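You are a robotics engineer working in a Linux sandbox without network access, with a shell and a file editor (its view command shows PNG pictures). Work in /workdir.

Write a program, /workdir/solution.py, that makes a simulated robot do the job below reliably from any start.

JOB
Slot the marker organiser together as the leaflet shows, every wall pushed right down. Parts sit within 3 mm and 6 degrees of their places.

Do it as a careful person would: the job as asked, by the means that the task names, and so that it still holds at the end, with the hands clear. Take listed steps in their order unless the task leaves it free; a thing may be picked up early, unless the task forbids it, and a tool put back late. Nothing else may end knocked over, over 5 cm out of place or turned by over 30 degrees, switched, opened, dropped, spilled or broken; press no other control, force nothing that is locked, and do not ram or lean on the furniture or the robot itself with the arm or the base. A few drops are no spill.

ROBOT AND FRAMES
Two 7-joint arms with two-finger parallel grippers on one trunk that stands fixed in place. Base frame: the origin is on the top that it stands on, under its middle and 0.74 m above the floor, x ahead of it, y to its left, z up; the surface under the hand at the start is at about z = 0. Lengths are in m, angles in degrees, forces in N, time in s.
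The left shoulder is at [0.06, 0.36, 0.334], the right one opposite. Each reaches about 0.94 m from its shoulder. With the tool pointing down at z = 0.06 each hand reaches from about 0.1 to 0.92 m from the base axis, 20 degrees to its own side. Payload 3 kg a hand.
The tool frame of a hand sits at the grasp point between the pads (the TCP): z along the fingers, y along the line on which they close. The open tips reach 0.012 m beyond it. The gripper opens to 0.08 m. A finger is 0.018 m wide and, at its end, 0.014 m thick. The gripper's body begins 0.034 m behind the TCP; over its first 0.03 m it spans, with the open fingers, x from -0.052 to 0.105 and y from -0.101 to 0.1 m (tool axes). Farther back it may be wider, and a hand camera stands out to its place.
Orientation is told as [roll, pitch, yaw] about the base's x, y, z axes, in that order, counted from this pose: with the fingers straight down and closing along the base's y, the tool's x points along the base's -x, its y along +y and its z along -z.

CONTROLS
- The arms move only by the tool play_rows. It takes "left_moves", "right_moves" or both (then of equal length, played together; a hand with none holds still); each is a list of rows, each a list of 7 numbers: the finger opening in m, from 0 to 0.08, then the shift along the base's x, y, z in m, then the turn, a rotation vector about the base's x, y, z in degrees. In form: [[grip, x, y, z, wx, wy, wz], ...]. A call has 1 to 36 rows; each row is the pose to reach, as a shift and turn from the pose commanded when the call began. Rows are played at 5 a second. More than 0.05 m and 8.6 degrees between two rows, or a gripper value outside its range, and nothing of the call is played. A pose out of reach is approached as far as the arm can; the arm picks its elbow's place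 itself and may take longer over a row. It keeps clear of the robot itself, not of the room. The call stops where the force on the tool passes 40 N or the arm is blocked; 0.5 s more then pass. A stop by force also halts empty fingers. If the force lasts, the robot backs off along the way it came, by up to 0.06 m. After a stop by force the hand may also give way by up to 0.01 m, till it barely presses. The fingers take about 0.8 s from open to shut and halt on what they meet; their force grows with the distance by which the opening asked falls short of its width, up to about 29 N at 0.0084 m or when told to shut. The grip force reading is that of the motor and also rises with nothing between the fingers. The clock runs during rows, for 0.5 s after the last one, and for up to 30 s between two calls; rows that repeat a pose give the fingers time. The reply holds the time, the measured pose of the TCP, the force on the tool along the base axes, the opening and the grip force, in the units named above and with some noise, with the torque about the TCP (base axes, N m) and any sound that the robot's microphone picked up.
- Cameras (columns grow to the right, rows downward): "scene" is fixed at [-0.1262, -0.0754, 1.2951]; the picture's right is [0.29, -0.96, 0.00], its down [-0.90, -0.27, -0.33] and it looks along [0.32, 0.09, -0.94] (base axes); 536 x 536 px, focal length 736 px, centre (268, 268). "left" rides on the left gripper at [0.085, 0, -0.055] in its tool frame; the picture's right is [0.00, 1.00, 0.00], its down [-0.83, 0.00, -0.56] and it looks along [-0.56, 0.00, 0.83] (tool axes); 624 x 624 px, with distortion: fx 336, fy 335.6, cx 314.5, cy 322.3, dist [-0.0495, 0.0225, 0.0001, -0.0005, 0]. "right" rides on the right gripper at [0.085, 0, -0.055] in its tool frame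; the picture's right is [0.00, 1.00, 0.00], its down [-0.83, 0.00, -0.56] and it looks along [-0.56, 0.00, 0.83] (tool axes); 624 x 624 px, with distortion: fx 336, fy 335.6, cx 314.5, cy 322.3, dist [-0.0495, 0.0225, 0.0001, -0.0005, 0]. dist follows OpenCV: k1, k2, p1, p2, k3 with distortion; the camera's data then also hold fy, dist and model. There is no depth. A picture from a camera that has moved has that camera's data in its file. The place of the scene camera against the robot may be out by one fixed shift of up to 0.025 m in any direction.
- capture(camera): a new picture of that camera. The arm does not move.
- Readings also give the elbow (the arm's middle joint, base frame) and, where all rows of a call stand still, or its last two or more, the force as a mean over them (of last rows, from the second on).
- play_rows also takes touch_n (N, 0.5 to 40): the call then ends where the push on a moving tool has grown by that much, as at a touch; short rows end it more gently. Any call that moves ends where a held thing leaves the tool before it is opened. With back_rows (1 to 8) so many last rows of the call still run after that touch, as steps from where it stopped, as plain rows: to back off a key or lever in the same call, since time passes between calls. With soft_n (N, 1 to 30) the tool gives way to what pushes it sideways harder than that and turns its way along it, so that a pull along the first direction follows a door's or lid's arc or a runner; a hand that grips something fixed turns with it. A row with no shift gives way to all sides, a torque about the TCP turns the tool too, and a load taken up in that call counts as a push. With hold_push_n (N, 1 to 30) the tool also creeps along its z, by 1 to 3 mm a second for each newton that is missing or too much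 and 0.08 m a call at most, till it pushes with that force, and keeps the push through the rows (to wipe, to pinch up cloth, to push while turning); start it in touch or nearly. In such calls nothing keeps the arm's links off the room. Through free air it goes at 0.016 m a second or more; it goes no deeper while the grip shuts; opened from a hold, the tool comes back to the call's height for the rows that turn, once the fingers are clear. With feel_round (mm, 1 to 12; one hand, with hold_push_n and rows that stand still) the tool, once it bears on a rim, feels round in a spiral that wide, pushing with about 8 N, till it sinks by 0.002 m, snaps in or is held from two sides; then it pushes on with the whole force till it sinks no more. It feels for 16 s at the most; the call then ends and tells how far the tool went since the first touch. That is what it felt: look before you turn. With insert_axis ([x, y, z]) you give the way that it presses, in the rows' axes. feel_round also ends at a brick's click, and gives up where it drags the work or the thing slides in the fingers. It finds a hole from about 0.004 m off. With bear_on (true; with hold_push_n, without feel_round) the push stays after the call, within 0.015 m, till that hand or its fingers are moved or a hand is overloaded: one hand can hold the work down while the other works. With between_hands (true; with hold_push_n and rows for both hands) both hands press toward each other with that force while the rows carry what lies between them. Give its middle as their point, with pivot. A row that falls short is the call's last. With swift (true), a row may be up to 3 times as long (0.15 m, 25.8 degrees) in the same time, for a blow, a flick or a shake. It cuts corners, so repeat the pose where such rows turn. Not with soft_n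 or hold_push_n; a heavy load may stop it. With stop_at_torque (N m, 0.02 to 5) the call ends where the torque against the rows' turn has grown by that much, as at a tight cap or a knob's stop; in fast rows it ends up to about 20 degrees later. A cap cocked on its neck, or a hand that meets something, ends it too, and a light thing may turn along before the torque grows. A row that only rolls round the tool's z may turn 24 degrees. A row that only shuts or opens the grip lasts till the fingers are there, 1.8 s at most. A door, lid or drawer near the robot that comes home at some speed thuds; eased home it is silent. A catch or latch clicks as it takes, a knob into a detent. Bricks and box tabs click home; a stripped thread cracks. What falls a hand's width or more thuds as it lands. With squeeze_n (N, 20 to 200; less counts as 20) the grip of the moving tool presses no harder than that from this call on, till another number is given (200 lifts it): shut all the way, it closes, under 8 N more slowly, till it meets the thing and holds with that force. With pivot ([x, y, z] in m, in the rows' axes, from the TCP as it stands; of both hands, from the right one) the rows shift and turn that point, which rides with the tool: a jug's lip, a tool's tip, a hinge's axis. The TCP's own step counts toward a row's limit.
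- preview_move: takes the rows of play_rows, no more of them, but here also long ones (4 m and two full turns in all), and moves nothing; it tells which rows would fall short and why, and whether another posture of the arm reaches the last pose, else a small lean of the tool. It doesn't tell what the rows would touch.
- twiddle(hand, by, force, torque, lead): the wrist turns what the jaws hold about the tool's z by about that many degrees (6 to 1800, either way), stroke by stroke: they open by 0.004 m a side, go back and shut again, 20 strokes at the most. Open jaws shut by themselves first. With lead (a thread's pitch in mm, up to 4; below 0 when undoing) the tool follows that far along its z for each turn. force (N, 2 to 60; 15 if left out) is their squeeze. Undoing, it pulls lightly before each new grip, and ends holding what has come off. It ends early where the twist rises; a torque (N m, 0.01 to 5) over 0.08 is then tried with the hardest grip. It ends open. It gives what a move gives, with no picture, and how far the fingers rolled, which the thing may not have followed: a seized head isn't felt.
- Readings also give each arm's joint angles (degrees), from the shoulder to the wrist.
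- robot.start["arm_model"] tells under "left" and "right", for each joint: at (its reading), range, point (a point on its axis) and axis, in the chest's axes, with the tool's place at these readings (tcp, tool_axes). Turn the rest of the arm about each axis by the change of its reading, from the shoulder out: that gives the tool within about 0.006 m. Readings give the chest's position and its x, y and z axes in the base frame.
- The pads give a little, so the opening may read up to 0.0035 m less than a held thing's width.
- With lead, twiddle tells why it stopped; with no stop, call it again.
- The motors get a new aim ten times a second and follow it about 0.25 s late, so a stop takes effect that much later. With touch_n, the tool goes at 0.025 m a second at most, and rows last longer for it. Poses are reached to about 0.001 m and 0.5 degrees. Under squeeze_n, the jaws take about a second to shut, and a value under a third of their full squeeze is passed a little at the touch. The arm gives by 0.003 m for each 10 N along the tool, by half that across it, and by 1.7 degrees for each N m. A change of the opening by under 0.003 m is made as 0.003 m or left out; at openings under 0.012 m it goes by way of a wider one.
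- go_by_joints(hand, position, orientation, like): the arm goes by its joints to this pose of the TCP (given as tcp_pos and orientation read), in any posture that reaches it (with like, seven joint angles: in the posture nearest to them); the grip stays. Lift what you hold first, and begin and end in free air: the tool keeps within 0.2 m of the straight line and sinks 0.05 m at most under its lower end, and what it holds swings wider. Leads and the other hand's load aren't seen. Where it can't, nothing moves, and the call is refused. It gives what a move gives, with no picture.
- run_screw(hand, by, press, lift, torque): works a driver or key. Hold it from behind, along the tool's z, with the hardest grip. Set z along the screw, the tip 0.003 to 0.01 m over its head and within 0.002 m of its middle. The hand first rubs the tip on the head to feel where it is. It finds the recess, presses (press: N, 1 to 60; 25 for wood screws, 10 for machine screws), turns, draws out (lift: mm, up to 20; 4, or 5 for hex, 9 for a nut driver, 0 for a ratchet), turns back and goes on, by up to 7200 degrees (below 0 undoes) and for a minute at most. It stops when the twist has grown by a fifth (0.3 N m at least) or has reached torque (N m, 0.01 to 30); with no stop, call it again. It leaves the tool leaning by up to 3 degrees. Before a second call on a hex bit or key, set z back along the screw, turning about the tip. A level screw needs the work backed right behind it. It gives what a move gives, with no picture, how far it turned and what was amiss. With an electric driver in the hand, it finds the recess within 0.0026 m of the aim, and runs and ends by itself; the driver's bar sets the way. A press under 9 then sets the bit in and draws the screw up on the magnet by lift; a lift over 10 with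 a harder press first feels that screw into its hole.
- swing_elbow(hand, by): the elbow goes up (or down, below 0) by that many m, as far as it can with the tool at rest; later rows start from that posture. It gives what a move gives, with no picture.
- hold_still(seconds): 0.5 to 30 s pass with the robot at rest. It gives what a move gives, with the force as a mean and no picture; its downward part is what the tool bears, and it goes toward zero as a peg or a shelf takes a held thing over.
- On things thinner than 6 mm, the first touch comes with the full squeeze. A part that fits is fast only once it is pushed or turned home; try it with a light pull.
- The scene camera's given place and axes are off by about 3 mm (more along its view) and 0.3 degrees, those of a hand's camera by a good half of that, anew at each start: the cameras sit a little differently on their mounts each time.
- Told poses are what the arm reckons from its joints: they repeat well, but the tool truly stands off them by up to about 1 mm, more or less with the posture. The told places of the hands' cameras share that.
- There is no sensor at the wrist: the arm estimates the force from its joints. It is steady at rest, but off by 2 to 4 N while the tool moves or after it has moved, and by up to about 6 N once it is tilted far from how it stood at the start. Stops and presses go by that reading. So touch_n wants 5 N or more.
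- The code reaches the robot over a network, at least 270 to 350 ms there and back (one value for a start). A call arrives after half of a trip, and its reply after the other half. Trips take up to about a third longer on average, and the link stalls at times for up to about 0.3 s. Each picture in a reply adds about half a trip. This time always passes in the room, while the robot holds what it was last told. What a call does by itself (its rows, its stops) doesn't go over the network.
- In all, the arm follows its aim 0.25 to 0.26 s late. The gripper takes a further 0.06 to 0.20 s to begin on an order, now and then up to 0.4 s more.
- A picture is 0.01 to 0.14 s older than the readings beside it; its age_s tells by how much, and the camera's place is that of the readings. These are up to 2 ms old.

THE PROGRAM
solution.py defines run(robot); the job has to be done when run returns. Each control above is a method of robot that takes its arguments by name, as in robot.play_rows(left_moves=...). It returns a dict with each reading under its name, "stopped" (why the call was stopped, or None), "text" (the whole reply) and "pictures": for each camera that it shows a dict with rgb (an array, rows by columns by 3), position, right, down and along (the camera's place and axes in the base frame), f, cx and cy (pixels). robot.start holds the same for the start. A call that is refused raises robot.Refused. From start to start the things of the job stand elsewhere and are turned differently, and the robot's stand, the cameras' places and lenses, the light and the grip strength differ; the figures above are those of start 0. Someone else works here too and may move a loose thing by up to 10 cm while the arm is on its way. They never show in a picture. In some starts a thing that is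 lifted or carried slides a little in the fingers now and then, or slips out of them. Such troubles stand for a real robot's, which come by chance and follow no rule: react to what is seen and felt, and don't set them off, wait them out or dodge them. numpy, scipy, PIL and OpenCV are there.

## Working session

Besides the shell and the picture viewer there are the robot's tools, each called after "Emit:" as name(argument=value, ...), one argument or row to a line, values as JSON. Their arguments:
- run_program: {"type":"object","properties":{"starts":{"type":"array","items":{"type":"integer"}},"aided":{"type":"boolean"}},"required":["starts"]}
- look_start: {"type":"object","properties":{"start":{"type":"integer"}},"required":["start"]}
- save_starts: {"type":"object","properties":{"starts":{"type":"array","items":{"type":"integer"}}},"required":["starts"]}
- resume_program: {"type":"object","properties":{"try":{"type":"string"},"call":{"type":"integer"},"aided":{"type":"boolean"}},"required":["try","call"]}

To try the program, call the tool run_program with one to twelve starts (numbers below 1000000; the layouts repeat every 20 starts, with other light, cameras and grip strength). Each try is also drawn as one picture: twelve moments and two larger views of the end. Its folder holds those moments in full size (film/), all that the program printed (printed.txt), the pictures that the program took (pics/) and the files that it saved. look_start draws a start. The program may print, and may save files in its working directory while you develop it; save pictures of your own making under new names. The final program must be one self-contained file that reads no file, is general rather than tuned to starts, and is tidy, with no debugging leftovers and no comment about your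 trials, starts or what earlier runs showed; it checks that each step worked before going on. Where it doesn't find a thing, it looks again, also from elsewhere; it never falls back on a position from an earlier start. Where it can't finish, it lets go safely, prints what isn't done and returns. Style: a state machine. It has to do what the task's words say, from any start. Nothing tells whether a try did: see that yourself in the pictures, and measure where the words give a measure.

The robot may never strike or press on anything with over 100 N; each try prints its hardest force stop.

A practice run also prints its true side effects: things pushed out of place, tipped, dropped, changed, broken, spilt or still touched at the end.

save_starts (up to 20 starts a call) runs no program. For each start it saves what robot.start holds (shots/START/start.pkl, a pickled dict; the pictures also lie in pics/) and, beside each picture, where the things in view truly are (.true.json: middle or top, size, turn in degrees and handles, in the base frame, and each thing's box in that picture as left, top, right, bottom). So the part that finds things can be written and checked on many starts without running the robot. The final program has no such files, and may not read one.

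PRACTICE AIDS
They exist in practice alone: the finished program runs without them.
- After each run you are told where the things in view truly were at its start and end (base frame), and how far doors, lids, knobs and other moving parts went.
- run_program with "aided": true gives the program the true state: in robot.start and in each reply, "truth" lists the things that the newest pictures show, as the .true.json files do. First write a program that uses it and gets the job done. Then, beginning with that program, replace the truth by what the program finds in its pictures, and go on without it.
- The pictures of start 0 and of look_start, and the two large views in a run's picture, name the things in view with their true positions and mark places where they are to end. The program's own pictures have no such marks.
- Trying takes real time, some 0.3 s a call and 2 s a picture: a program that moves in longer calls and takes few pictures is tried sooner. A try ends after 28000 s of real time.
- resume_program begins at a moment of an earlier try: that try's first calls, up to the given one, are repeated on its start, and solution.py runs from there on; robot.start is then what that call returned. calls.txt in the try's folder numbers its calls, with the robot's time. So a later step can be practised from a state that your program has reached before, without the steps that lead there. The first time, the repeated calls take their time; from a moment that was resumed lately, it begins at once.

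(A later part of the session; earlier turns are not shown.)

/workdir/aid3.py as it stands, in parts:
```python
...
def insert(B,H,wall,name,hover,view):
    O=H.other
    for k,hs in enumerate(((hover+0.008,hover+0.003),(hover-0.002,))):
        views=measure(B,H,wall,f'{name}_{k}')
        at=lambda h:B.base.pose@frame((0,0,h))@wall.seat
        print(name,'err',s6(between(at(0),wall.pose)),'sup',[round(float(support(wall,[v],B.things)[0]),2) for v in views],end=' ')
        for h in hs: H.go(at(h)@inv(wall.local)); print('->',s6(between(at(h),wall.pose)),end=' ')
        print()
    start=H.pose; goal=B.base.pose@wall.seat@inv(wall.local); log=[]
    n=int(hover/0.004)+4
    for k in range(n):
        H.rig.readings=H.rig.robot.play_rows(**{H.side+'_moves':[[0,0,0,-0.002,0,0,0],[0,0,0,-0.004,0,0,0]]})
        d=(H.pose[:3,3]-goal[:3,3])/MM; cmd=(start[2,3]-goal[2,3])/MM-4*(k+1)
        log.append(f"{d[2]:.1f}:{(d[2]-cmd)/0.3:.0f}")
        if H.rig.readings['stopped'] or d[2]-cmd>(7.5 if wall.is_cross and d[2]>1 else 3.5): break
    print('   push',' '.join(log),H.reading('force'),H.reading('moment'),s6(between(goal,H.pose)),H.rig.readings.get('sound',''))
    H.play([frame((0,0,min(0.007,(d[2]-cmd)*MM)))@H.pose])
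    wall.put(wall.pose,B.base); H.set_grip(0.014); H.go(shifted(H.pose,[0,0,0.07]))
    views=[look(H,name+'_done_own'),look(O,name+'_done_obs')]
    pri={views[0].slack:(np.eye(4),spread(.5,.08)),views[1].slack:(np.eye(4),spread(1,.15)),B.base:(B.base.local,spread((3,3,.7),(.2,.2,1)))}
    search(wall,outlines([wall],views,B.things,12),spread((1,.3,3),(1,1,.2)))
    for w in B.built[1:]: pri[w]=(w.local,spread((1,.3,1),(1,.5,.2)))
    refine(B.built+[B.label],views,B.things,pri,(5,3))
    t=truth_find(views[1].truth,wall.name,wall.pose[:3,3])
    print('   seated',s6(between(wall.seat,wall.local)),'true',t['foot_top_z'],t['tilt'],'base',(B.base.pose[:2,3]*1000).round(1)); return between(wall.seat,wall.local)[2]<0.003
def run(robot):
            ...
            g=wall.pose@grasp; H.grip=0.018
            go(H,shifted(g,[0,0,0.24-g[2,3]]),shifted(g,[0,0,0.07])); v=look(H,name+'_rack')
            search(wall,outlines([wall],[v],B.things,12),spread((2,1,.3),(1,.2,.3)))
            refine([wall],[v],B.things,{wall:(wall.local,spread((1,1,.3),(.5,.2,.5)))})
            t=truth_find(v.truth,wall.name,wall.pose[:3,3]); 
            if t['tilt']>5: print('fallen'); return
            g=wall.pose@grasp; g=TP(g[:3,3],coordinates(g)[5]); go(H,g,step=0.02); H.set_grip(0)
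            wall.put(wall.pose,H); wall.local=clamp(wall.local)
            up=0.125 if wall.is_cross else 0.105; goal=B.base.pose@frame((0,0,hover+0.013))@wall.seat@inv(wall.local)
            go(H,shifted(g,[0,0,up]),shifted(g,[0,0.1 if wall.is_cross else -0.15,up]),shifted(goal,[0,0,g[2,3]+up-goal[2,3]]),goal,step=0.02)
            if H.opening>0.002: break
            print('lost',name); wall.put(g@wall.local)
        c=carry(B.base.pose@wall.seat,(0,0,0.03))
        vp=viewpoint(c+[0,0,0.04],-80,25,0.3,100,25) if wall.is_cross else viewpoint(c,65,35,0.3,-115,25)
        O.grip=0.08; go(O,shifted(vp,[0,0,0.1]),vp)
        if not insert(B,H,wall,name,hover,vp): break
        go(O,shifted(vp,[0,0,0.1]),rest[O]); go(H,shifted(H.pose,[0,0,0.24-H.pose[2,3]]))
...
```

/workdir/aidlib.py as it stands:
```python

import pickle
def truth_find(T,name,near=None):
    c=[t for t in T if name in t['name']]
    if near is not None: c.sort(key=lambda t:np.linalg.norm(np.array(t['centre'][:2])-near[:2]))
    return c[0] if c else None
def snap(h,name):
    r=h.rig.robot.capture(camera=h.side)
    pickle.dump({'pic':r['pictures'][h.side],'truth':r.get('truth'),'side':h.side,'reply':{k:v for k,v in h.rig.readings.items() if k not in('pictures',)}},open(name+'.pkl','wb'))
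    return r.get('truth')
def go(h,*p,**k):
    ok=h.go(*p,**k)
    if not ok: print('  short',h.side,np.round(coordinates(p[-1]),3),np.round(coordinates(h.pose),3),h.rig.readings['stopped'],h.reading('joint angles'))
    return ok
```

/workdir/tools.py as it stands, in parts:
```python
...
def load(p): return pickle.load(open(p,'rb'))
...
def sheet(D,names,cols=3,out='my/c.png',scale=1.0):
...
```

```bash
cd /workdir; ls runs/016_start3 | head -120 | tr '\n' ' '; cat runs/016_start3/printed.txt; python -c "
from tools import *
sheet('runs/016_start3',['red1_done_obs','ora2_done_obs','yel3_done_obs','cro4_0_obs','cro4_1_obs','cro4_done_obs'],3)
"
```

```text
blu0_0_obs.pkl blu0_0_own.pkl blu0_1_obs.pkl blu0_1_own.pkl blu0_done_obs.pkl blu0_done_own.pkl blu0_rack.pkl calls.txt cro4_0_obs.pkl cro4_0_own.pkl cro4_1_obs.pkl cro4_1_own.pkl cro4_done_obs.pkl cro4_done_own.pkl cro4_rack.pkl film film.png left_cal0.pkl left_cal1.pkl left_cal2.pkl left_cal3.pkl ora2_0_obs.pkl ora2_0_own.pkl ora2_1_obs.pkl ora2_1_own.pkl ora2_done_obs.pkl ora2_done_own.pkl ora2_rack.pkl pics printed.txt red1_0_obs.pkl red1_0_own.pkl red1_1_obs.pkl red1_1_own.pkl red1_done_obs.pkl red1_done_own.pkl red1_rack.pkl right_cal0.pkl right_cal1.pkl right_cal2.pkl right_cal3.pkl solution.py top.pkl yel3_0_obs.pkl yel3_0_own.pkl yel3_1_obs.pkl yel3_1_own.pkl yel3_done_obs.pkl yel3_done_own.pkl yel3_rack.pkl left [0.12, 0.15, 0.72, -0.19, 0.01, 0.27]
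right [0.77, 0.68, -1.16, -0.02, -0.01, 0.04]
blu0 err [0.04, 0.47, 24.1, 0.48, -0.2, -0.33] sup [0.86, 0.7] -> [-0.09, -0.05, -0.03, -0.02, -0.1, 0.17] -> [0.47, 0.06, 0.04, -0.02, 0.0, 0.17] 
blu0 err [0.51, -0.15, 14.6, 0.16, -0.11, 0.14] sup [0.88, 0.7] -> [0.33, -0.37, -0.1, -0.24, -0.1, -0.16] 
   push 6.0:0 2.8:3 -0.0:7 -1.3:16 [-0.3, -2.6, 14.6] [-0.13, 0.34, -0.07] [-0.51, -0.92, 1.34, 0.24, -0.2, 0.17] 
   seated [0.45, -0.34, -0.74, -0.4, -0.3, -0.22] true [0.021, 0.112] 0 base [314.4 -50.5]
red1 err [-0.33, 1.38, 24.74, 0.87, 0.26, 0.39] sup [0.85, 0.68] -> [0.39, 0.13, -0.3, -0.23, 0.05, 0.38] -> [-0.13, -0.4, -0.1, -0.23, 0.06, -0.12] 
red1 err [-0.06, -0.45, 15.02, -0.24, -0.09, -0.12] sup [0.81, 0.62] -> [-0.26, -0.05, -0.04, 0.26, -0.19, -0.12] 
   push 6.5:2 3.3:5 0.2:8 -0.3:19 [-1.7, -2.5, 16.2] [-0.3, 0.13, 0.0] [-0.58, -0.84, 0.32, -0.16, 0.01, 0.12] 
   seated [0.32, 0.12, -0.12, 0.18, -0.01, -0.12] true [0.021, 0.099] 0 base [314.4 -50. ]
ora2 err [-0.43, 1.19, 24.64, -0.21, 0.13, 0.04] sup [0.82, 0.78] -> [0.45, -0.27, -0.09, 0.19, -0.47, 0.04] -> [-0.41, -0.58, 0.2, -0.11, 0.23, -0.06] 
ora2 err [0.16, -0.68, 15.02, -0.12, -0.08, -0.02] sup [0.63, 0.5] -> [0.62, -0.21, 0.32, -0.12, -0.08, 0.08] 
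   push 6.2:-0 3.3:3 -0.0:6 -0.6:17 [-1.4, -4.5, 22.9] [0.0, 0.17, 0.0] [-1.25, -0.42, 0.61, 0.02, 0.22, 0.02] 
   seated [0.79, 0.46, 0.45, 0.26, -0.47, -0.11] true [0.021, 0.084] 0 base [314.8 -50.3]
yel3 err [0.04, 1.32, 25.22, 0.36, 0.41, 0.57] sup [0.75, 0.79] -> [-0.48, -0.19, 0.02, -0.24, 0.12, 0.06] -> [0.25, -0.37, -0.36, -0.24, 0.02, 0.06] 
yel3 err [0.76, -0.44, 14.27, -0.36, -0.06, -0.03] sup [0.64, 0.76] -> [0.09, 0.4, -0.18, 0.14, -0.16, -0.53] 
   push 6.3:2 3.2:5 0.5:9 -0.6:19 [-2.3, -2.6, 27.5] [-0.04, 0.11, 0.07] [-1.04, -0.48, 0.66, -0.24, -0.36, 0.23] 
   seated [0.44, 0.45, -0.22, 1.14, 0.56, -0.19] true [0.021, 0.07] 0 base [314.  -50.6]
cro4 err [-0.4, -1.69, 92.35, 0.67, -0.33, 0.07] sup [0.79, 0.54] -> [-0.79, -0.06, 0.25, -0.13, 0.37, 0.07] -> [0.17, 0.15, -0.52, -0.23, -0.13, 0.07] 
cro4 err [0.29, -0.66, 83.0, 0.18, -0.01, 0.11] sup [0.77, 0.59] -> [0.47, -0.5, 0.69, -0.02, -0.11, -0.09] 
   push 75.4:2 72.3:5 67.8:4 64.5:6 60.2:5 55.3:2 52.0:4 48.0:4 43.3:2 39.6:3 35.8:4 31.6:3 28.1:5 24.0:4 20.0:4 18.2:12 17.5:23 15.8:30 [-9.7, 1.8, 26.0] [0.26, -0.09, 0.04] [1.92, -1.25, -15.8, -0.08, -0.81, 0.1] 
   seated [1.42, -0.97, 17.26, 0.4, -1.99, -0.11] true [0.044, 0.137] 2 base [314.6 -51. ]
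[[-1.13, -0.14, -0.35, -7.51, -0.01, 0.62], [-0.46, -0.19, -0.03, 0.27, -0.71, -0.32], [-0.54, -0.04, 0.26, 1.07, -0.75, -0.24], [-0.57, 0.13, 0.22, 1.34, -0.62, -0.23], [1.42, -0.97, 17.26, 0.4, -1.99, -0.11]]
```

View /workdir/my/c.png

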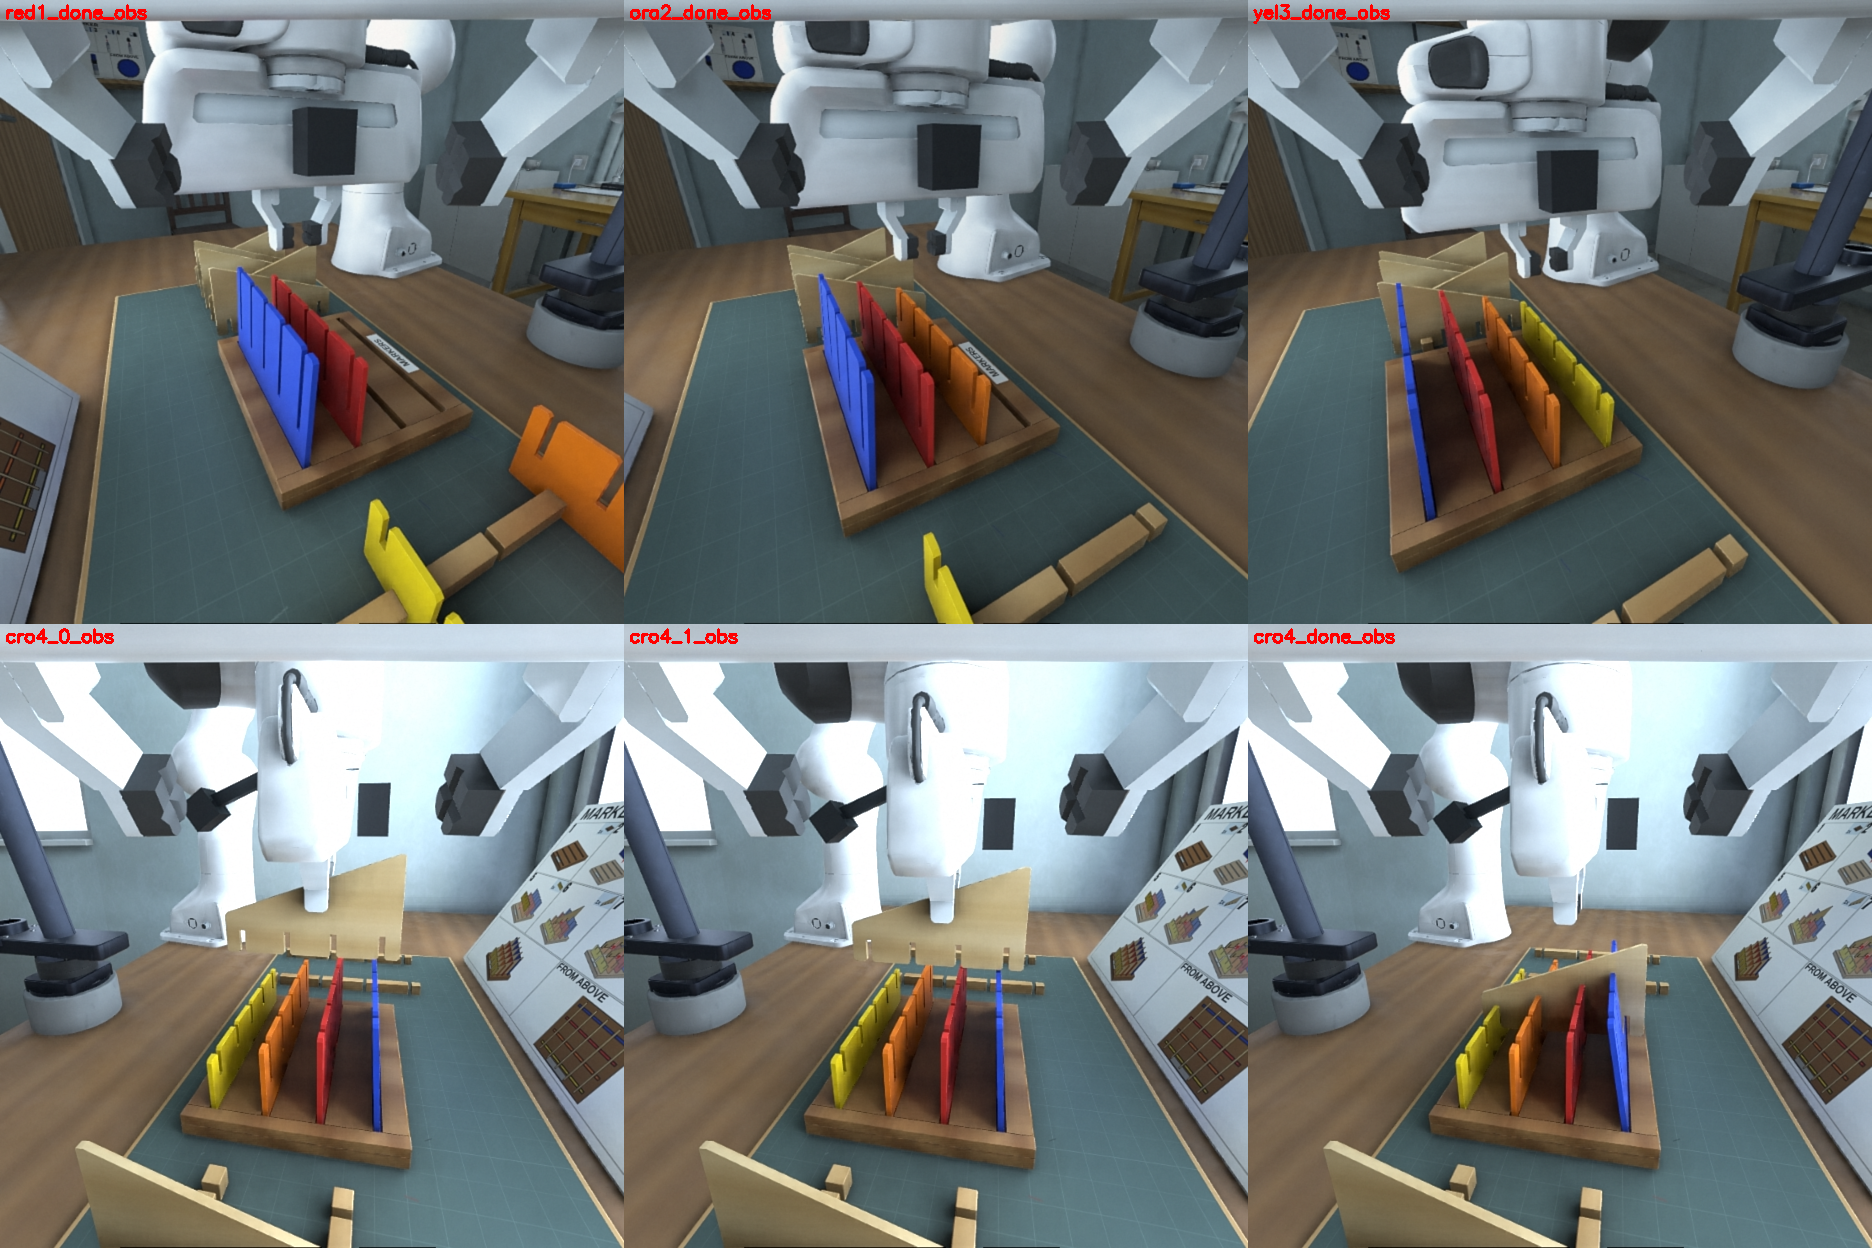

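```bash
cd /workdir; head -12 runs/016_start3/calls.txt | cut -c1-200; tail -32 runs/016_start3/calls.txt | cut -c1-160; ls runs/016_start3/pics | wc -l; df -h . | tail -1; python -c "
from tools import *
for n in ['yel3_done_obs','cro4_0_obs','cro4_1_obs','cro4_done_obs']:
    d=load('runs/016_start3/'+n+'.pkl')
    print(n,[(t['name'][:4],t['centre'],t['tilt']) for t in d['truth'] if 'long' in t['name'] or 'base' in t['name']])
print(d['truth'][0]); print(d['reply'].keys())
"
```

```text
1 4.0 s play_rows
2 7.6 s play_rows
3 11.7 s play_rows
4 12.0 s capture
5 14.0 s play_rows
6 14.3 s capture
7 22.4 s play_rows
8 22.8 s capture
9 26.4 s play_rows
10 26.7 s capture
11 30.3 s play_rows
12 30.6 s capture
124 222.2 s play_rows
125 225.2 s play_rows
126 225.5 s capture
127 226.1 s capture
128 227.8 s play_rows
129 228.8 s play_rows
130 229.2 s capture
131 229.6 s capture
132 231.2 s play_rows
133 232.6 s play_rows
134 233.9 s play_rows
135 235.1 s play_rows
136 236.3 s play_rows
137 237.6 s play_rows
138 238.8 s play_rows
139 240.0 s play_rows
140 241.3 s play_rows
141 242.5 s play_rows
142 243.7 s play_rows
143 245.0 s play_rows
144 246.3 s play_rows
145 247.5 s play_rows
146 248.8 s play_rows
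147 250.0 s play_rows
148 251.3 s play_rows
149 252.5 s play_rows
150 253.7 s play_rows
151 254.8 s play_rows
152 256.4 s play_rows
153 257.6 s play_rows
154 257.9 s capture
155 258.4 s capture
94
/dev/vda        252G  2.5G   79G   3% /
yel3_done_obs [('yell', [0.255, -0.051, 0.046], 0), ('oran', [0.294, -0.051, 0.053], 0), ('red ', [0.334, -0.051, 0.06], 0), ('blue', [0.372, -0.051, 0.067], 4), ('groo', [0.315, -0.051, 0.019], 0)]
cro4_0_obs [('yell', [0.255, -0.051, 0.046], 0), ('oran', [0.294, -0.051, 0.053], 0), ('red ', [0.334, -0.051, 0.06], 0), ('blue', [0.372, -0.051, 0.067], 4), ('groo', [0.315, -0.051, 0.019], 0)]
cro4_1_obs [('yell', [0.255, -0.051, 0.046], 0), ('oran', [0.294, -0.051, 0.053], 0), ('red ', [0.334, -0.051, 0.06], 0), ('blue', [0.372, -0.051, 0.067], 4), ('groo', [0.315, -0.051, 0.019], 0)]
cro4_done_obs [('yell', [0.255, -0.051, 0.046], 1), ('oran', [0.295, -0.051, 0.053], 1), ('red ', [0.335, -0.051, 0.06], 0), ('blue', [0.368, -0.05, 0.066], 10), ('groo', [0.315, -0.051, 0.019], 0)]
{'name': 'yellow long wall', 'centre': [0.255, -0.051, 0.046], 'size': [0.17, 0.004, 0.049], 'yaw': -90.0, 'tilt': 1, 'foot_top_z': [0.021, 0.07]}
dict_keys(['stopped', 'text', 'clock', 'left_tcp_pos', 'left_orientation', 'left_force', 'left_moment', 'left_gripper_width', 'left_grasp_force', 'left_joint angles', 'left_elbow', 'right_tcp_pos', 'right_orientation', 'right_force', 'right_moment', 'right_gripper_width', 'right_grasp_force', 'right_joint angles', 'right_elbow', "left joints allow a turn about the tool's z of", 'chest position', 'chest axes', 'truth'])
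```

```bash
cd /workdir; python -c "
from tools import *
for n in 'blu0_done_obs red1_rack red1_0_obs red1_1_obs red1_done_obs ora2_rack ora2_0_obs ora2_1_obs ora2_done_obs yel3_0_obs yel3_1_obs yel3_done_obs'.split():
    d=load('runs/016_start3/'+n+'.pkl')
    print(n,[(t['name'][:4],t['centre'][0],t['tilt']) for t in d['truth'] if 'long' in t['name']],d['reply']['right_tcp_pos'])
print(d['reply']['text'][:1500])
"
```

```text
blu0_done_obs [('yell', 0.361, 0), ('oran', 0.237, 0), ('red ', 0.423, 0), ('blue', 0.375, 0)] [0.3736, -0.0679, 0.171]
red1_rack [('yell', 0.361, 0), ('oran', 0.237, 0), ('red ', 0.423, 0), ('blue', 0.375, 0)] [0.4233, 0.1546, 0.1431]
red1_0_obs [('yell', 0.361, 0), ('oran', 0.237, 0), ('red ', 0.334, 1), ('blue', 0.372, 4)] [0.3341, -0.0687, 0.1125]
red1_1_obs [('yell', 0.361, 0), ('oran', 0.237, 0), ('red ', 0.335, 1), ('blue', 0.372, 4)] [0.3345, -0.0687, 0.1026]
red1_done_obs [('yell', 0.361, 0), ('oran', 0.237, 0), ('red ', 0.335, 0), ('blue', 0.372, 4)] [0.334, -0.0686, 0.1572]
ora2_rack [('yell', 0.361, 0), ('oran', 0.237, 0), ('red ', 0.335, 0), ('blue', 0.372, 4)] [0.236, 0.1547, 0.1374]
ora2_0_obs [('yell', 0.361, 0), ('oran', 0.294, 1), ('red ', 0.335, 0), ('blue', 0.372, 4)] [0.2934, -0.0685, 0.1052]
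ora2_1_obs [('yell', 0.361, 0), ('oran', 0.296, 1), ('red ', 0.335, 0), ('blue', 0.372, 4)] [0.2953, -0.0683, 0.0958]
ora2_done_obs [('yell', 0.361, 0), ('oran', 0.295, 0), ('red ', 0.335, 0), ('blue', 0.372, 4)] [0.2945, -0.0674, 0.1501]
yel3_0_obs [('yell', 0.254, 0), ('oran', 0.295, 0), ('red ', 0.335, 0), ('blue', 0.372, 4)] [0.2538, -0.0699, 0.092]
yel3_1_obs [('yell', 0.255, 1), ('oran', 0.295, 0), ('red ', 0.335, 0), ('blue', 0.372, 4)] [0.2549, -0.0699, 0.0813]
yel3_done_obs [('yell', 0.255, 0), ('oran', 0.294, 0), ('red ', 0.334, 0), ('blue', 0.372, 4)] [0.2548, -0.0709, 0.1363]
clock: 199.7
left_tcp_pos: [0.3153, 0.0805, 0.2186]
left_orientation: [0.1, -30.1, -115.1]
left_force: [1.3, -0.5, 1.3]
left_moment: [0.25, 0.06, 0.05]
left_gripper_width: 0.08
left_grasp_force: 0.1
left_joint angles: [32.3, -20.0, 7.4, 160.3, 50.0, 43.2, -114.2]
left_elbow: [0.0279, 0.3682, 0.659]
right_tcp_pos: [0.2548, -0.0709, 0.1363]
right_orientation: [0.0, -0.9, 89.6]
right_force: [1.0, -0.3, -1.9]
right_moment: [0.05, 0.14, -0.04]
right_gripper_width: 0.0143
right_grasp_force: 0.0
right_joint angles: [-75.4, 15.6, 124.0, 164.7, -28.7, 26.4, -14.0]
right_elbow: [0.1361, -0.382, 0.651]
right joints allow a turn about the tool's z of: [150.0, -220.0]
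chest position: [0.0001, 0.0001, 0.3339]
chest axes: [[1.0, 0.0, 0.0], [0.0, 1.0, 0.0001], [0.0, -0.0001, 1.0]]
```

```bash
cd /workdir; sed -i 's/up=0.125 if wall.is_cross else 0.105/up=0.125/' aid3.py; sed -i "s/print('   push',' '.join(log),/print('   push',' '.join(log[-9:]),/" aid3.py; cat src/*.py aidlib.py aid3.py > solution.py
```

```text
(no output)
```

Emit:
run_program(
  starts=[3,1],
  aided=true,
)

```text
start 3: the program ran to its end; ended at 260 s after 154 calls; force stops 0; side effects: none; picture: runs/017_start3/film.png
truly, at the start (base frame, m): yellow long wall middle [0.361, 0.172, 0.034], turned -90.0 degrees; orange long wall middle [0.237, 0.172, 0.041], turned -90.0 degrees; red long wall middle [0.423, 0.172, 0.048], turned -90.0 degrees; blue long wall middle [0.299, 0.172, 0.055], turned -90.0 degrees; sloping cross wall middle [0.315, -0.188, 0.052], turned 0.0 degrees; sloping cross wall middle [0.315, -0.228, 0.052], turned -180.0 degrees; sloping cross wall middle [0.315, -0.268, 0.052], turned 0.0 degrees; sloping cross wall middle [0.315, -0.308, 0.052], turned 0.0 degrees; sloping cross wall middle [0.315, -0.348, 0.052], turned -180.0 degrees; organiser leaflet middle [0.629, 0.069, 0.133], turned -91.0 degrees; organiser work board middle [0.355, -0.05, 0.012], turned -90.0 degrees; grooved organiser base middle [0.315, -0.05, 0.019], turned -90.0 degrees
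truly, at the end (base frame, m): yellow long wall middle [0.254, -0.05, 0.049], turned -90.0 degrees; orange long wall middle [0.294, -0.05, 0.053], turned -90.0 degrees; red long wall middle [0.334, -0.05, 0.06], turned -90.0 degrees; blue long wall middle [0.368, -0.05, 0.066], turned -90.0 degrees; sloping cross wall middle [0.313, -0.05, 0.09], turned 0.0 degrees; sloping cross wall middle [0.315, -0.228, 0.052], turned -180.0 degrees; sloping cross wall middle [0.315, -0.268, 0.052], turned 0.0 degrees; sloping cross wall middle [0.315, -0.308, 0.052], turned 0.0 degrees; sloping cross wall middle [0.315, -0.348, 0.052], turned -180.0 degrees; grooved organiser base middle [0.314, -0.05, 0.019], turned -90.0 degrees; organiser work board middle [0.355, -0.05, 0.012], turned -90.0 degrees; organiser leaflet middle [0.629, 0.069, 0.133], turned -91.0 degrees
.71] -> [-0.56, 0.73, -0.15, 0.51, 0.17, -0.17] -> [1.1, -0.22, 0.48, -0.19, -0.23, 0.43] 
blu0 err [0.62, 0.02, 15.41, -0.08, -0.11, 0.37] sup [0.89, 0.71] -> [-0.61, -0.47, -0.33, 0.02, -0.01, -0.12] 
   push 5.6:-0 3.3:5 -0.2:7 -1.0:18 [-1.1, -3.7, 14.2] [0.38, -0.03, 0.21] [0.09, -0.8, 1.03, 0.18, -0.11, 0.12] 
   seated [0.01, 0.02, -0.7, -0.1, -0.19, -0.09] true [0.021, 0.112] 0 base [314.2 -50.5]
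red1 err [-0.13, 1.24, 25.3, 0.01, 0.08, 0.17] sup [0.85, 0.7] -> [0.16, -0.33, -0.2, 0.11, 0.08, 0.17] -> [0.71, -0.28, 0.53, -0.09, -0.32, -0.23] 
red1 err [0.37, -0.36, 15.18, -0.01, -0.11, -0.11] sup [0.81, 0.65] -> [-0.87, 1.2, -0.54, 0.09, -0.01, -0.01] 
   push 6.0:2 2.6:4 0.1:9 -0.4:21 [-1.5, -2.4, 20.2] [-0.42, 0.1, -0.08] [-0.48, -0.27, 0.36, 0.11, 0.19, 0.1] 
   seated [0.2, 0.21, -0.13, -0.22, -0.06, -0.16] true [0.021, 0.099] 1 base [314.2 -50.6]
ora2 err [-0.6, 1.44, 25.12, 0.26, 0.24, 0.26] sup [0.8, 0.77] -> [0.47, 0.14, 0.36, 0.15, -0.26, -0.14] -> [0.12, -1.28, -0.17, -0.35, -0.16, -0.24] 
ora2 err [0.77, -1.05, 14.68, -0.4, -0.47, -0.27] sup [0.57, 0.51] -> [-0.78, 0.18, -0.46, 0.11, 0.03, 0.33] 
   push 5.9:1 3.1:5 -0.6:6 -0.6:20 [-0.8, -5.8, 27.7] [0.23, 0.36, 0.13] [-0.66, -0.27, 0.56, -0.01, 0.13, -0.33] 
   seated [0.22, 1.22, 0.35, 1.0, -0.39, 0.28] true [0.021, 0.084] 0 base [314.  -50.6]
yel3 err [-0.63, 1.39, 24.75, 0.11, 0.61, 0.24] sup [0.74, 0.8] -> [0.33, 0.3, 0.47, 0.0, 0.21, 0.13] -> [-0.46, -0.79, 0.38, -0.1, -0.39, -0.27] 
yel3 err [-0.38, -0.66, 14.35, -0.32, -0.4, -0.41] sup [0.6, 0.76] -> [-0.32, 0.29, -0.76, -0.11, 0.2, 0.09] 
   push 5.6:1 3.2:6 1.4:14 [-1.6, -5.4, 16.4] [0.1, 0.21, -0.05] [0.46, -0.13, -1.41, -0.09, -0.1, -0.09] 
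   seated [1.19, 0.47, 2.53, 0.56, -1.6, 0.02] true [0.021, 0.077] 2 base [313.7 -50.2]
cro4 err [0.44, -1.26, 93.06, 0.71, -0.4, 0.17] sup [0.78, 0.55] -> [0.91, -0.03, -0.53, -0.09, -0.3, 0.17] -> [-0.8, 0.15, -0.05, 0.01, 0.2, -0.33] 
cro4 err [-0.99, -0.85, 83.47, 0.53, 0.31, -0.34] sup [0.8, 0.61] -> [0.57, 0.34, 0.72, -0.07, -0.09, 0.16] 
   push 39.0:1 34.8:0 31.2:2 27.7:3 23.8:4 22.2:12 17.6:10 16.7:20 15.1:28 [-11.0, 1.6, 25.9] [0.2, -0.27, -0.02] [2.3, -1.32, -15.12, 0.17, -0.69, -0.05] 
   seated [1.06, -0.85, 16.51, 0.74, -2.41, 0.38] true [0.043, 0.137] 3 base [314.2 -50.7]
[[0.58, -0.58, -0.19, -4.17, -0.22, 0.7], [-0.62, -0.03, -0.08, 0.23, -0.73, -0.26], [-0.75, -0.04, -0.04, 0.19, -0.8, 0.16], [0.34, 0.05, 3.48, 0.63, -2.92, -0.11], [1.06, -0.85, 16.51, 0.74, -2.41, 0.38]]

start 1: the program ran to its end; ended at 247 s after 145 calls; force stops 2, the hardest at 43 N; side effects: none; picture: runs/017_start1/film.png
truly, at the start (base frame, m): yellow long wall middle [0.311, 0.172, 0.034], turned -90.0 degrees; orange long wall middle [0.187, 0.172, 0.041], turned -90.0 degrees; red long wall middle [0.373, 0.172, 0.048], turned -90.0 degrees; blue long wall middle [0.249, 0.172, 0.055], turned -90.0 degrees; sloping cross wall middle [0.265, -0.188, 0.052], turned 0.0 degrees; sloping cross wall middle [0.265, -0.228, 0.052], turned -180.0 degrees; sloping cross wall middle [0.265, -0.268, 0.052], turned 0.0 degrees; sloping cross wall middle [0.265, -0.308, 0.052], turned 0.0 degrees; sloping cross wall middle [0.265, -0.348, 0.052], turned -180.0 degrees; organiser leaflet middle [0.584, -0.016, 0.133], turned -91.0 degrees; organiser work board middle [0.305, -0.05, 0.012], turned -90.0 degrees; grooved organiser base middle [0.265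, -0.05, 0.019], turned -90.0 degrees
truly, at the end (base frame, m): yellow long wall middle [0.205, -0.05, 0.049], turned -90.0 degrees; orange long wall middle [0.244, -0.051, 0.054], turned -90.0 degrees; red long wall middle [0.285, -0.051, 0.06], turned -90.0 degrees; blue long wall middle [0.324, -0.051, 0.066], turned -90.0 degrees; sloping cross wall middle [0.262, -0.05, 0.13], turned 0.0 degrees; sloping cross wall middle [0.265, -0.228, 0.052], turned -180.0 degrees; sloping cross wall middle [0.265, -0.268, 0.052], turned 0.0 degrees; sloping cross wall middle [0.265, -0.308, 0.052], turned 0.0 degrees; sloping cross wall middle [0.265, -0.348, 0.052], turned -180.0 degrees; grooved organiser base middle [0.265, -0.051, 0.019], turned -90.0 degrees; organiser work board middle [0.305, -0.05, 0.012], turned -90.0 degrees; organiser leaflet middle [0.584, -0.016, 0.133], turned -91.0 degrees
.16, -0.69, -0.49, -0.17, -0.4, -0.17] -> [0.57, -0.94, 0.35, -0.16, 0.1, -0.07] 
blu0 err [0.65, -0.47, 15.07, -0.02, 0.28, -0.02] sup [0.85, 0.68] -> [-0.49, 1.22, -0.86, 0.38, 0.38, 0.28] 
   push 6.1:3 3.7:8 0.2:10 -1.0:19 [-0.5, 0.6, 14.3] [-0.24, 0.2, -0.13] [-0.45, -0.54, 1.04, -0.18, 0.18, -0.18] 
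   seated [-1.3, 1.25, -0.63, 0.71, 0.45, 0.28] true [0.021, 0.112] 0 base [263.9 -50.5]
red1 err [-0.15, 0.55, 25.5, 0.13, 0.53, -0.16] sup [0.79, 0.69] -> [0.43, -0.27, 0.22, -0.17, -0.17, 0.14] -> [0.54, -0.47, 0.15, -0.27, -0.27, 0.14] 
red1 err [0.62, 0.14, 15.13, -0.17, -0.25, 0.19] sup [0.76, 0.55] -> [-0.57, 0.71, -0.42, 0.13, 0.25, -0.1] 
   push 6.5:3 3.0:5 0.0:8 -0.2:21 [-6.0, -4.3, 29.6] [-0.26, 0.03, 0.05] [-0.77, -0.75, 0.16, -0.03, 0.15, 0.0] 
   seated [0.67, 0.45, -0.71, 0.22, -0.11, -0.45] true [0.021, 0.098] 0 base [263.6 -50.7]
ora2 err [-0.59, 0.28, 24.05, 0.26, 0.4, 0.48] sup [0.63, 0.72] -> [-0.08, -0.18, 0.5, -0.24, -0.09, -0.02] -> [0.0, 0.75, 0.0, 0.26, -0.1, -0.02] 
ora2 err [-0.08, 0.63, 15.01, 0.35, 0.19, 0.03] sup [0.62, 0.45] -> [-0.22, -0.67, -0.9, -0.25, 0.2, 0.03] 
   push 5.5:1 2.3:4 -0.3:8 -2.2:15 [-0.2, -1.2, 2.4] [-0.1, 0.09, 0.02] [-0.8, -0.26, 2.25, -0.05, 0.1, -0.13] 
   seated [0.96, -0.34, 1.75, -0.82, 0.2, -0.03] true [0.023, 0.086] 1 base [264.1 -50.6]
yel3 err [-1.35, 0.54, 23.42, -0.02, 0.5, 0.21] sup [0.59, 0.7] -> [0.61, 0.65, 0.06, -0.02, -0.0, 0.21] -> [-0.83, -0.51, 0.77, -0.03, -0.0, -0.29] 
yel3 err [-1.11, -0.51, 14.36, -0.35, 0.04, -0.37] sup [0.69, 0.63] -> [0.71, -0.39, -0.63, -0.15, -0.06, 0.13] 
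   push 5.6:1 2.9:5 -0.1:8 -0.4:21 [-0.6, -0.4, -3.4] [0.03, 0.06, -0.01] [0.26, -0.12, 0.44, -0.05, -0.26, -0.13] 
   seated [1.74, -0.25, 2.1, -1.43, -2.08, 0.06] true [0.021, 0.078] 3 base [264.  -50.3]
cro4 err [-1.61, -1.78, 93.38, 0.82, -0.05, -0.32] sup [0.86, 0.58] -> [0.48, -0.08, -0.62, 0.22, -0.05, -0.22] -> [0.37, 0.17, 0.38, -0.28, -0.05, 0.18] 
cro4 err [0.8, -1.23, 84.5, -0.13, -0.07, -0.03] sup [0.87, 0.61] -> [0.18, -0.61, 0.77, -0.03, -0.27, 0.07] 
   push 75.5:2 72.1:4 68.0:4 64.4:5 60.1:4 58.6:13 57.6:23 54.5:26 [-10.5, 2.2, 26.0] [0.04, 0.14, 0.04] [2.74, -1.96, -54.5, -0.07, -0.27, -0.07] 
   seated [0.88, -1.48, 57.21, 0.28, -3.06, -0.66] true [0.082, 0.177] 3 base [264.9 -50.3]
[[-0.59, -0.44, 0.17, -0.54, -0.9, 0.04], [-0.65, -0.0, 0.08, 0.24, -0.68, -0.27], [-0.66, 0.04, 2.11, -1.19, -0.88, -0.19], [0.97, 0.06, 3.94, 0.33, -3.14, -0.07], [0.88, -1.48, 57.21, 0.28, -3.06, -0.66]]
```

```bash
cd /workdir; head -8 runs/017_start1/printed.txt; head -5 runs/017_start3/printed.txt; python -c "
from tools import *
for D in ['runs/017_start3/','runs/017_start1/']:
  for n in 'blu0_done_obs red1_rack red1_0_obs red1_done_obs ora2_rack ora2_0_obs ora2_1_obs ora2_done_obs yel3_0_obs yel3_1_obs yel3_done_obs cro4_0_obs cro4_1_obs cro4_done_obs'.split():
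    d=load(D+n+'.pkl')
    print(n,[(t['name'][:4],t['centre'][0],t['tilt']) for t in d['truth'] if 'long' in t['name']],d['reply']['right_tcp_pos'])
sheet('runs/017_start1',['yel3_1_obs','yel3_done_obs','yel3_done_own','cro4_1_obs','cro4_done_obs','cro4_done_own'],3)
"
```

```text
left [-1.7, 0.13, 2.26, 0.19, -0.01, 0.01]
right [1.27, -0.73, 0.59, -0.01, 0.06, 0.06]
blu0 err [0.66, 0.99, 24.25, 0.34, 0.1, -0.17] sup [0.86, 0.69] -> [0.16, -0.69, -0.49, -0.17, -0.4, -0.17] -> [0.57, -0.94, 0.35, -0.16, 0.1, -0.07] 
blu0 err [0.65, -0.47, 15.07, -0.02, 0.28, -0.02] sup [0.85, 0.68] -> [-0.49, 1.22, -0.86, 0.38, 0.38, 0.28] 
   push 6.1:3 3.7:8 0.2:10 -1.0:19 [-0.5, 0.6, 14.3] [-0.24, 0.2, -0.13] [-0.45, -0.54, 1.04, -0.18, 0.18, -0.18] 
   seated [-1.3, 1.25, -0.63, 0.71, 0.45, 0.28] true [0.021, 0.112] 0 base [263.9 -50.5]
red1 err [-0.15, 0.55, 25.5, 0.13, 0.53, -0.16] sup [0.79, 0.69] -> [0.43, -0.27, 0.22, -0.17, -0.17, 0.14] -> [0.54, -0.47, 0.15, -0.27, -0.27, 0.14] 
red1 err [0.62, 0.14, 15.13, -0.17, -0.25, 0.19] sup [0.76, 0.55] -> [-0.57, 0.71, -0.42, 0.13, 0.25, -0.1] 
left [0.11, 0.08, 0.7, -0.21, 0.01, 0.27]
right [0.72, 0.88, -1.17, -0.01, -0.01, 0.04]
blu0 err [-0.02, -0.05, 24.48, -0.19, -0.22, -0.17] sup [0.91, 0.71] -> [-0.56, 0.73, -0.15, 0.51, 0.17, -0.17] -> [1.1, -0.22, 0.48, -0.19, -0.23, 0.43] 
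blu0 err [0.62, 0.02, 15.41, -0.08, -0.11, 0.37] sup [0.89, 0.71] -> [-0.61, -0.47, -0.33, 0.02, -0.01, -0.12] 
   push 5.6:-0 3.3:5 -0.2:7 -1.0:18 [-1.1, -3.7, 14.2] [0.38, -0.03, 0.21] [0.09, -0.8, 1.03, 0.18, -0.11, 0.12] 
blu0_done_obs [('yell', 0.361, 0), ('oran', 0.237, 0), ('red ', 0.423, 0), ('blue', 0.375, 0)] [0.3748, -0.0686, 0.1698]
red1_rack [('yell', 0.361, 0), ('oran', 0.237, 0), ('red ', 0.423, 0), ('blue', 0.375, 0)] [0.4227, 0.155, 0.1438]
red1_0_obs [('yell', 0.361, 0), ('oran', 0.237, 0), ('red ', 0.333, 0), ('blue', 0.375, 0)] [0.3336, -0.0688, 0.1119]
red1_done_obs [('yell', 0.361, 0), ('oran', 0.237, 0), ('red ', 0.334, 1), ('blue', 0.375, 0)] [0.3345, -0.0693, 0.1574]
ora2_rack [('yell', 0.361, 0), ('oran', 0.237, 0), ('red ', 0.334, 1), ('blue', 0.375, 0)] [0.2356, 0.1544, 0.1378]
ora2_0_obs [('yell', 0.361, 0), ('oran', 0.294, 0), ('red ', 0.334, 1), ('blue', 0.375, 0)] [0.2934, -0.069, 0.1055]
ora2_1_obs [('yell', 0.361, 0), ('oran', 0.296, 1), ('red ', 0.334, 1), ('blue', 0.375, 0)] [0.2954, -0.0686, 0.0951]
ora2_done_obs [('yell', 0.361, 0), ('oran', 0.294, 0), ('red ', 0.334, 1), ('blue', 0.374, 0)] [0.294, -0.0686, 0.1504]
yel3_0_obs [('yell', 0.253, 0), ('oran', 0.294, 0), ('red ', 0.334, 1), ('blue', 0.374, 0)] [0.253, -0.0697, 0.0914]
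yel3_1_obs [('yell', 0.255, 1), ('oran', 0.294, 0), ('red ', 0.334, 1), ('blue', 0.374, 0)] [0.2549, -0.0702, 0.0817]
yel3_done_obs [('yell', 0.254, 2), ('oran', 0.294, 0), ('red ', 0.334, 1), ('blue', 0.374, 0)] [0.2546, -0.07, 0.1393]
cro4_0_obs [('yell', 0.254, 2), ('oran', 0.294, 0), ('red ', 0.334, 1), ('blue', 0.374, 0)] [0.343, -0.2194, 0.2406]
cro4_1_obs [('yell', 0.254, 2), ('oran', 0.294, 0), ('red ', 0.334, 1), ('blue', 0.374, 0)] [0.3431, -0.2196, 0.2409]
cro4_done_obs [('yell', 0.254, 2), ('oran', 0.294, 0), ('red ', 0.334, 0), ('blue', 0.368, 9)] [0.3432, -0.2196, 0.241]
blu0_done_obs [('yell', 0.311, 0), ('oran', 0.187, 0), ('red ', 0.373, 0), ('blue', 0.324, 0)] [0.3238, -0.0694, 0.1712]
red1_rack [('yell', 0.311, 0), ('oran', 0.187, 0), ('red ', 0.373, 0), ('blue', 0.324, 0)] [0.3735, 0.1549, 0.1438]
red1_0_obs [('yell', 0.311, 0), ('oran', 0.187, 0), ('red ', 0.284, 0), ('blue', 0.324, 0)] [0.2833, -0.0682, 0.1116]
red1_done_obs [('yell', 0.311, 0), ('oran', 0.187, 0), ('red ', 0.284, 0), ('blue', 0.324, 0)] [0.2837, -0.0689, 0.1556]
ora2_rack [('yell', 0.311, 0), ('oran', 0.187, 0), ('red ', 0.284, 0), ('blue', 0.324, 0)] [0.1862, 0.1552, 0.137]
ora2_0_obs [('yell', 0.311, 0), ('oran', 0.245, 0), ('red ', 0.284, 0), ('blue', 0.324, 0)] [0.2446, -0.0687, 0.1051]
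ora2_1_obs [('yell', 0.311, 0), ('oran', 0.244, 0), ('red ', 0.284, 0), ('blue', 0.324, 0)] [0.244, -0.0686, 0.0959]
ora2_done_obs [('yell', 0.311, 0), ('oran', 0.244, 1), ('red ', 0.284, 0), ('blue', 0.324, 1)] [0.2448, -0.0676, 0.1536]
yel3_0_obs [('yell', 0.204, 0), ('oran', 0.244, 1), ('red ', 0.284, 0), ('blue', 0.324, 1)] [0.2039, -0.0693, 0.0905]
yel3_1_obs [('yell', 0.205, 1), ('oran', 0.244, 1), ('red ', 0.284, 0), ('blue', 0.324, 1)] [0.2048, -0.0691, 0.0827]
yel3_done_obs [('yell', 0.204, 3), ('oran', 0.244, 2), ('red ', 0.284, 1), ('blue', 0.323, 1)] [0.2049, -0.0672, 0.1443]
cro4_0_obs [('yell', 0.204, 3), ('oran', 0.244, 2), ('red ', 0.284, 1), ('blue', 0.323, 1)] [0.2934, -0.2203, 0.2395]
cro4_1_obs [('yell', 0.204, 3), ('oran', 0.244, 2), ('red ', 0.284, 1), ('blue', 0.323, 1)] [0.2941, -0.2203, 0.2401]
cro4_done_obs [('yell', 0.205, 3), ('oran', 0.244, 1), ('red ', 0.285, 0), ('blue', 0.324, 1)] [0.294, -0.2202, 0.2401]
```

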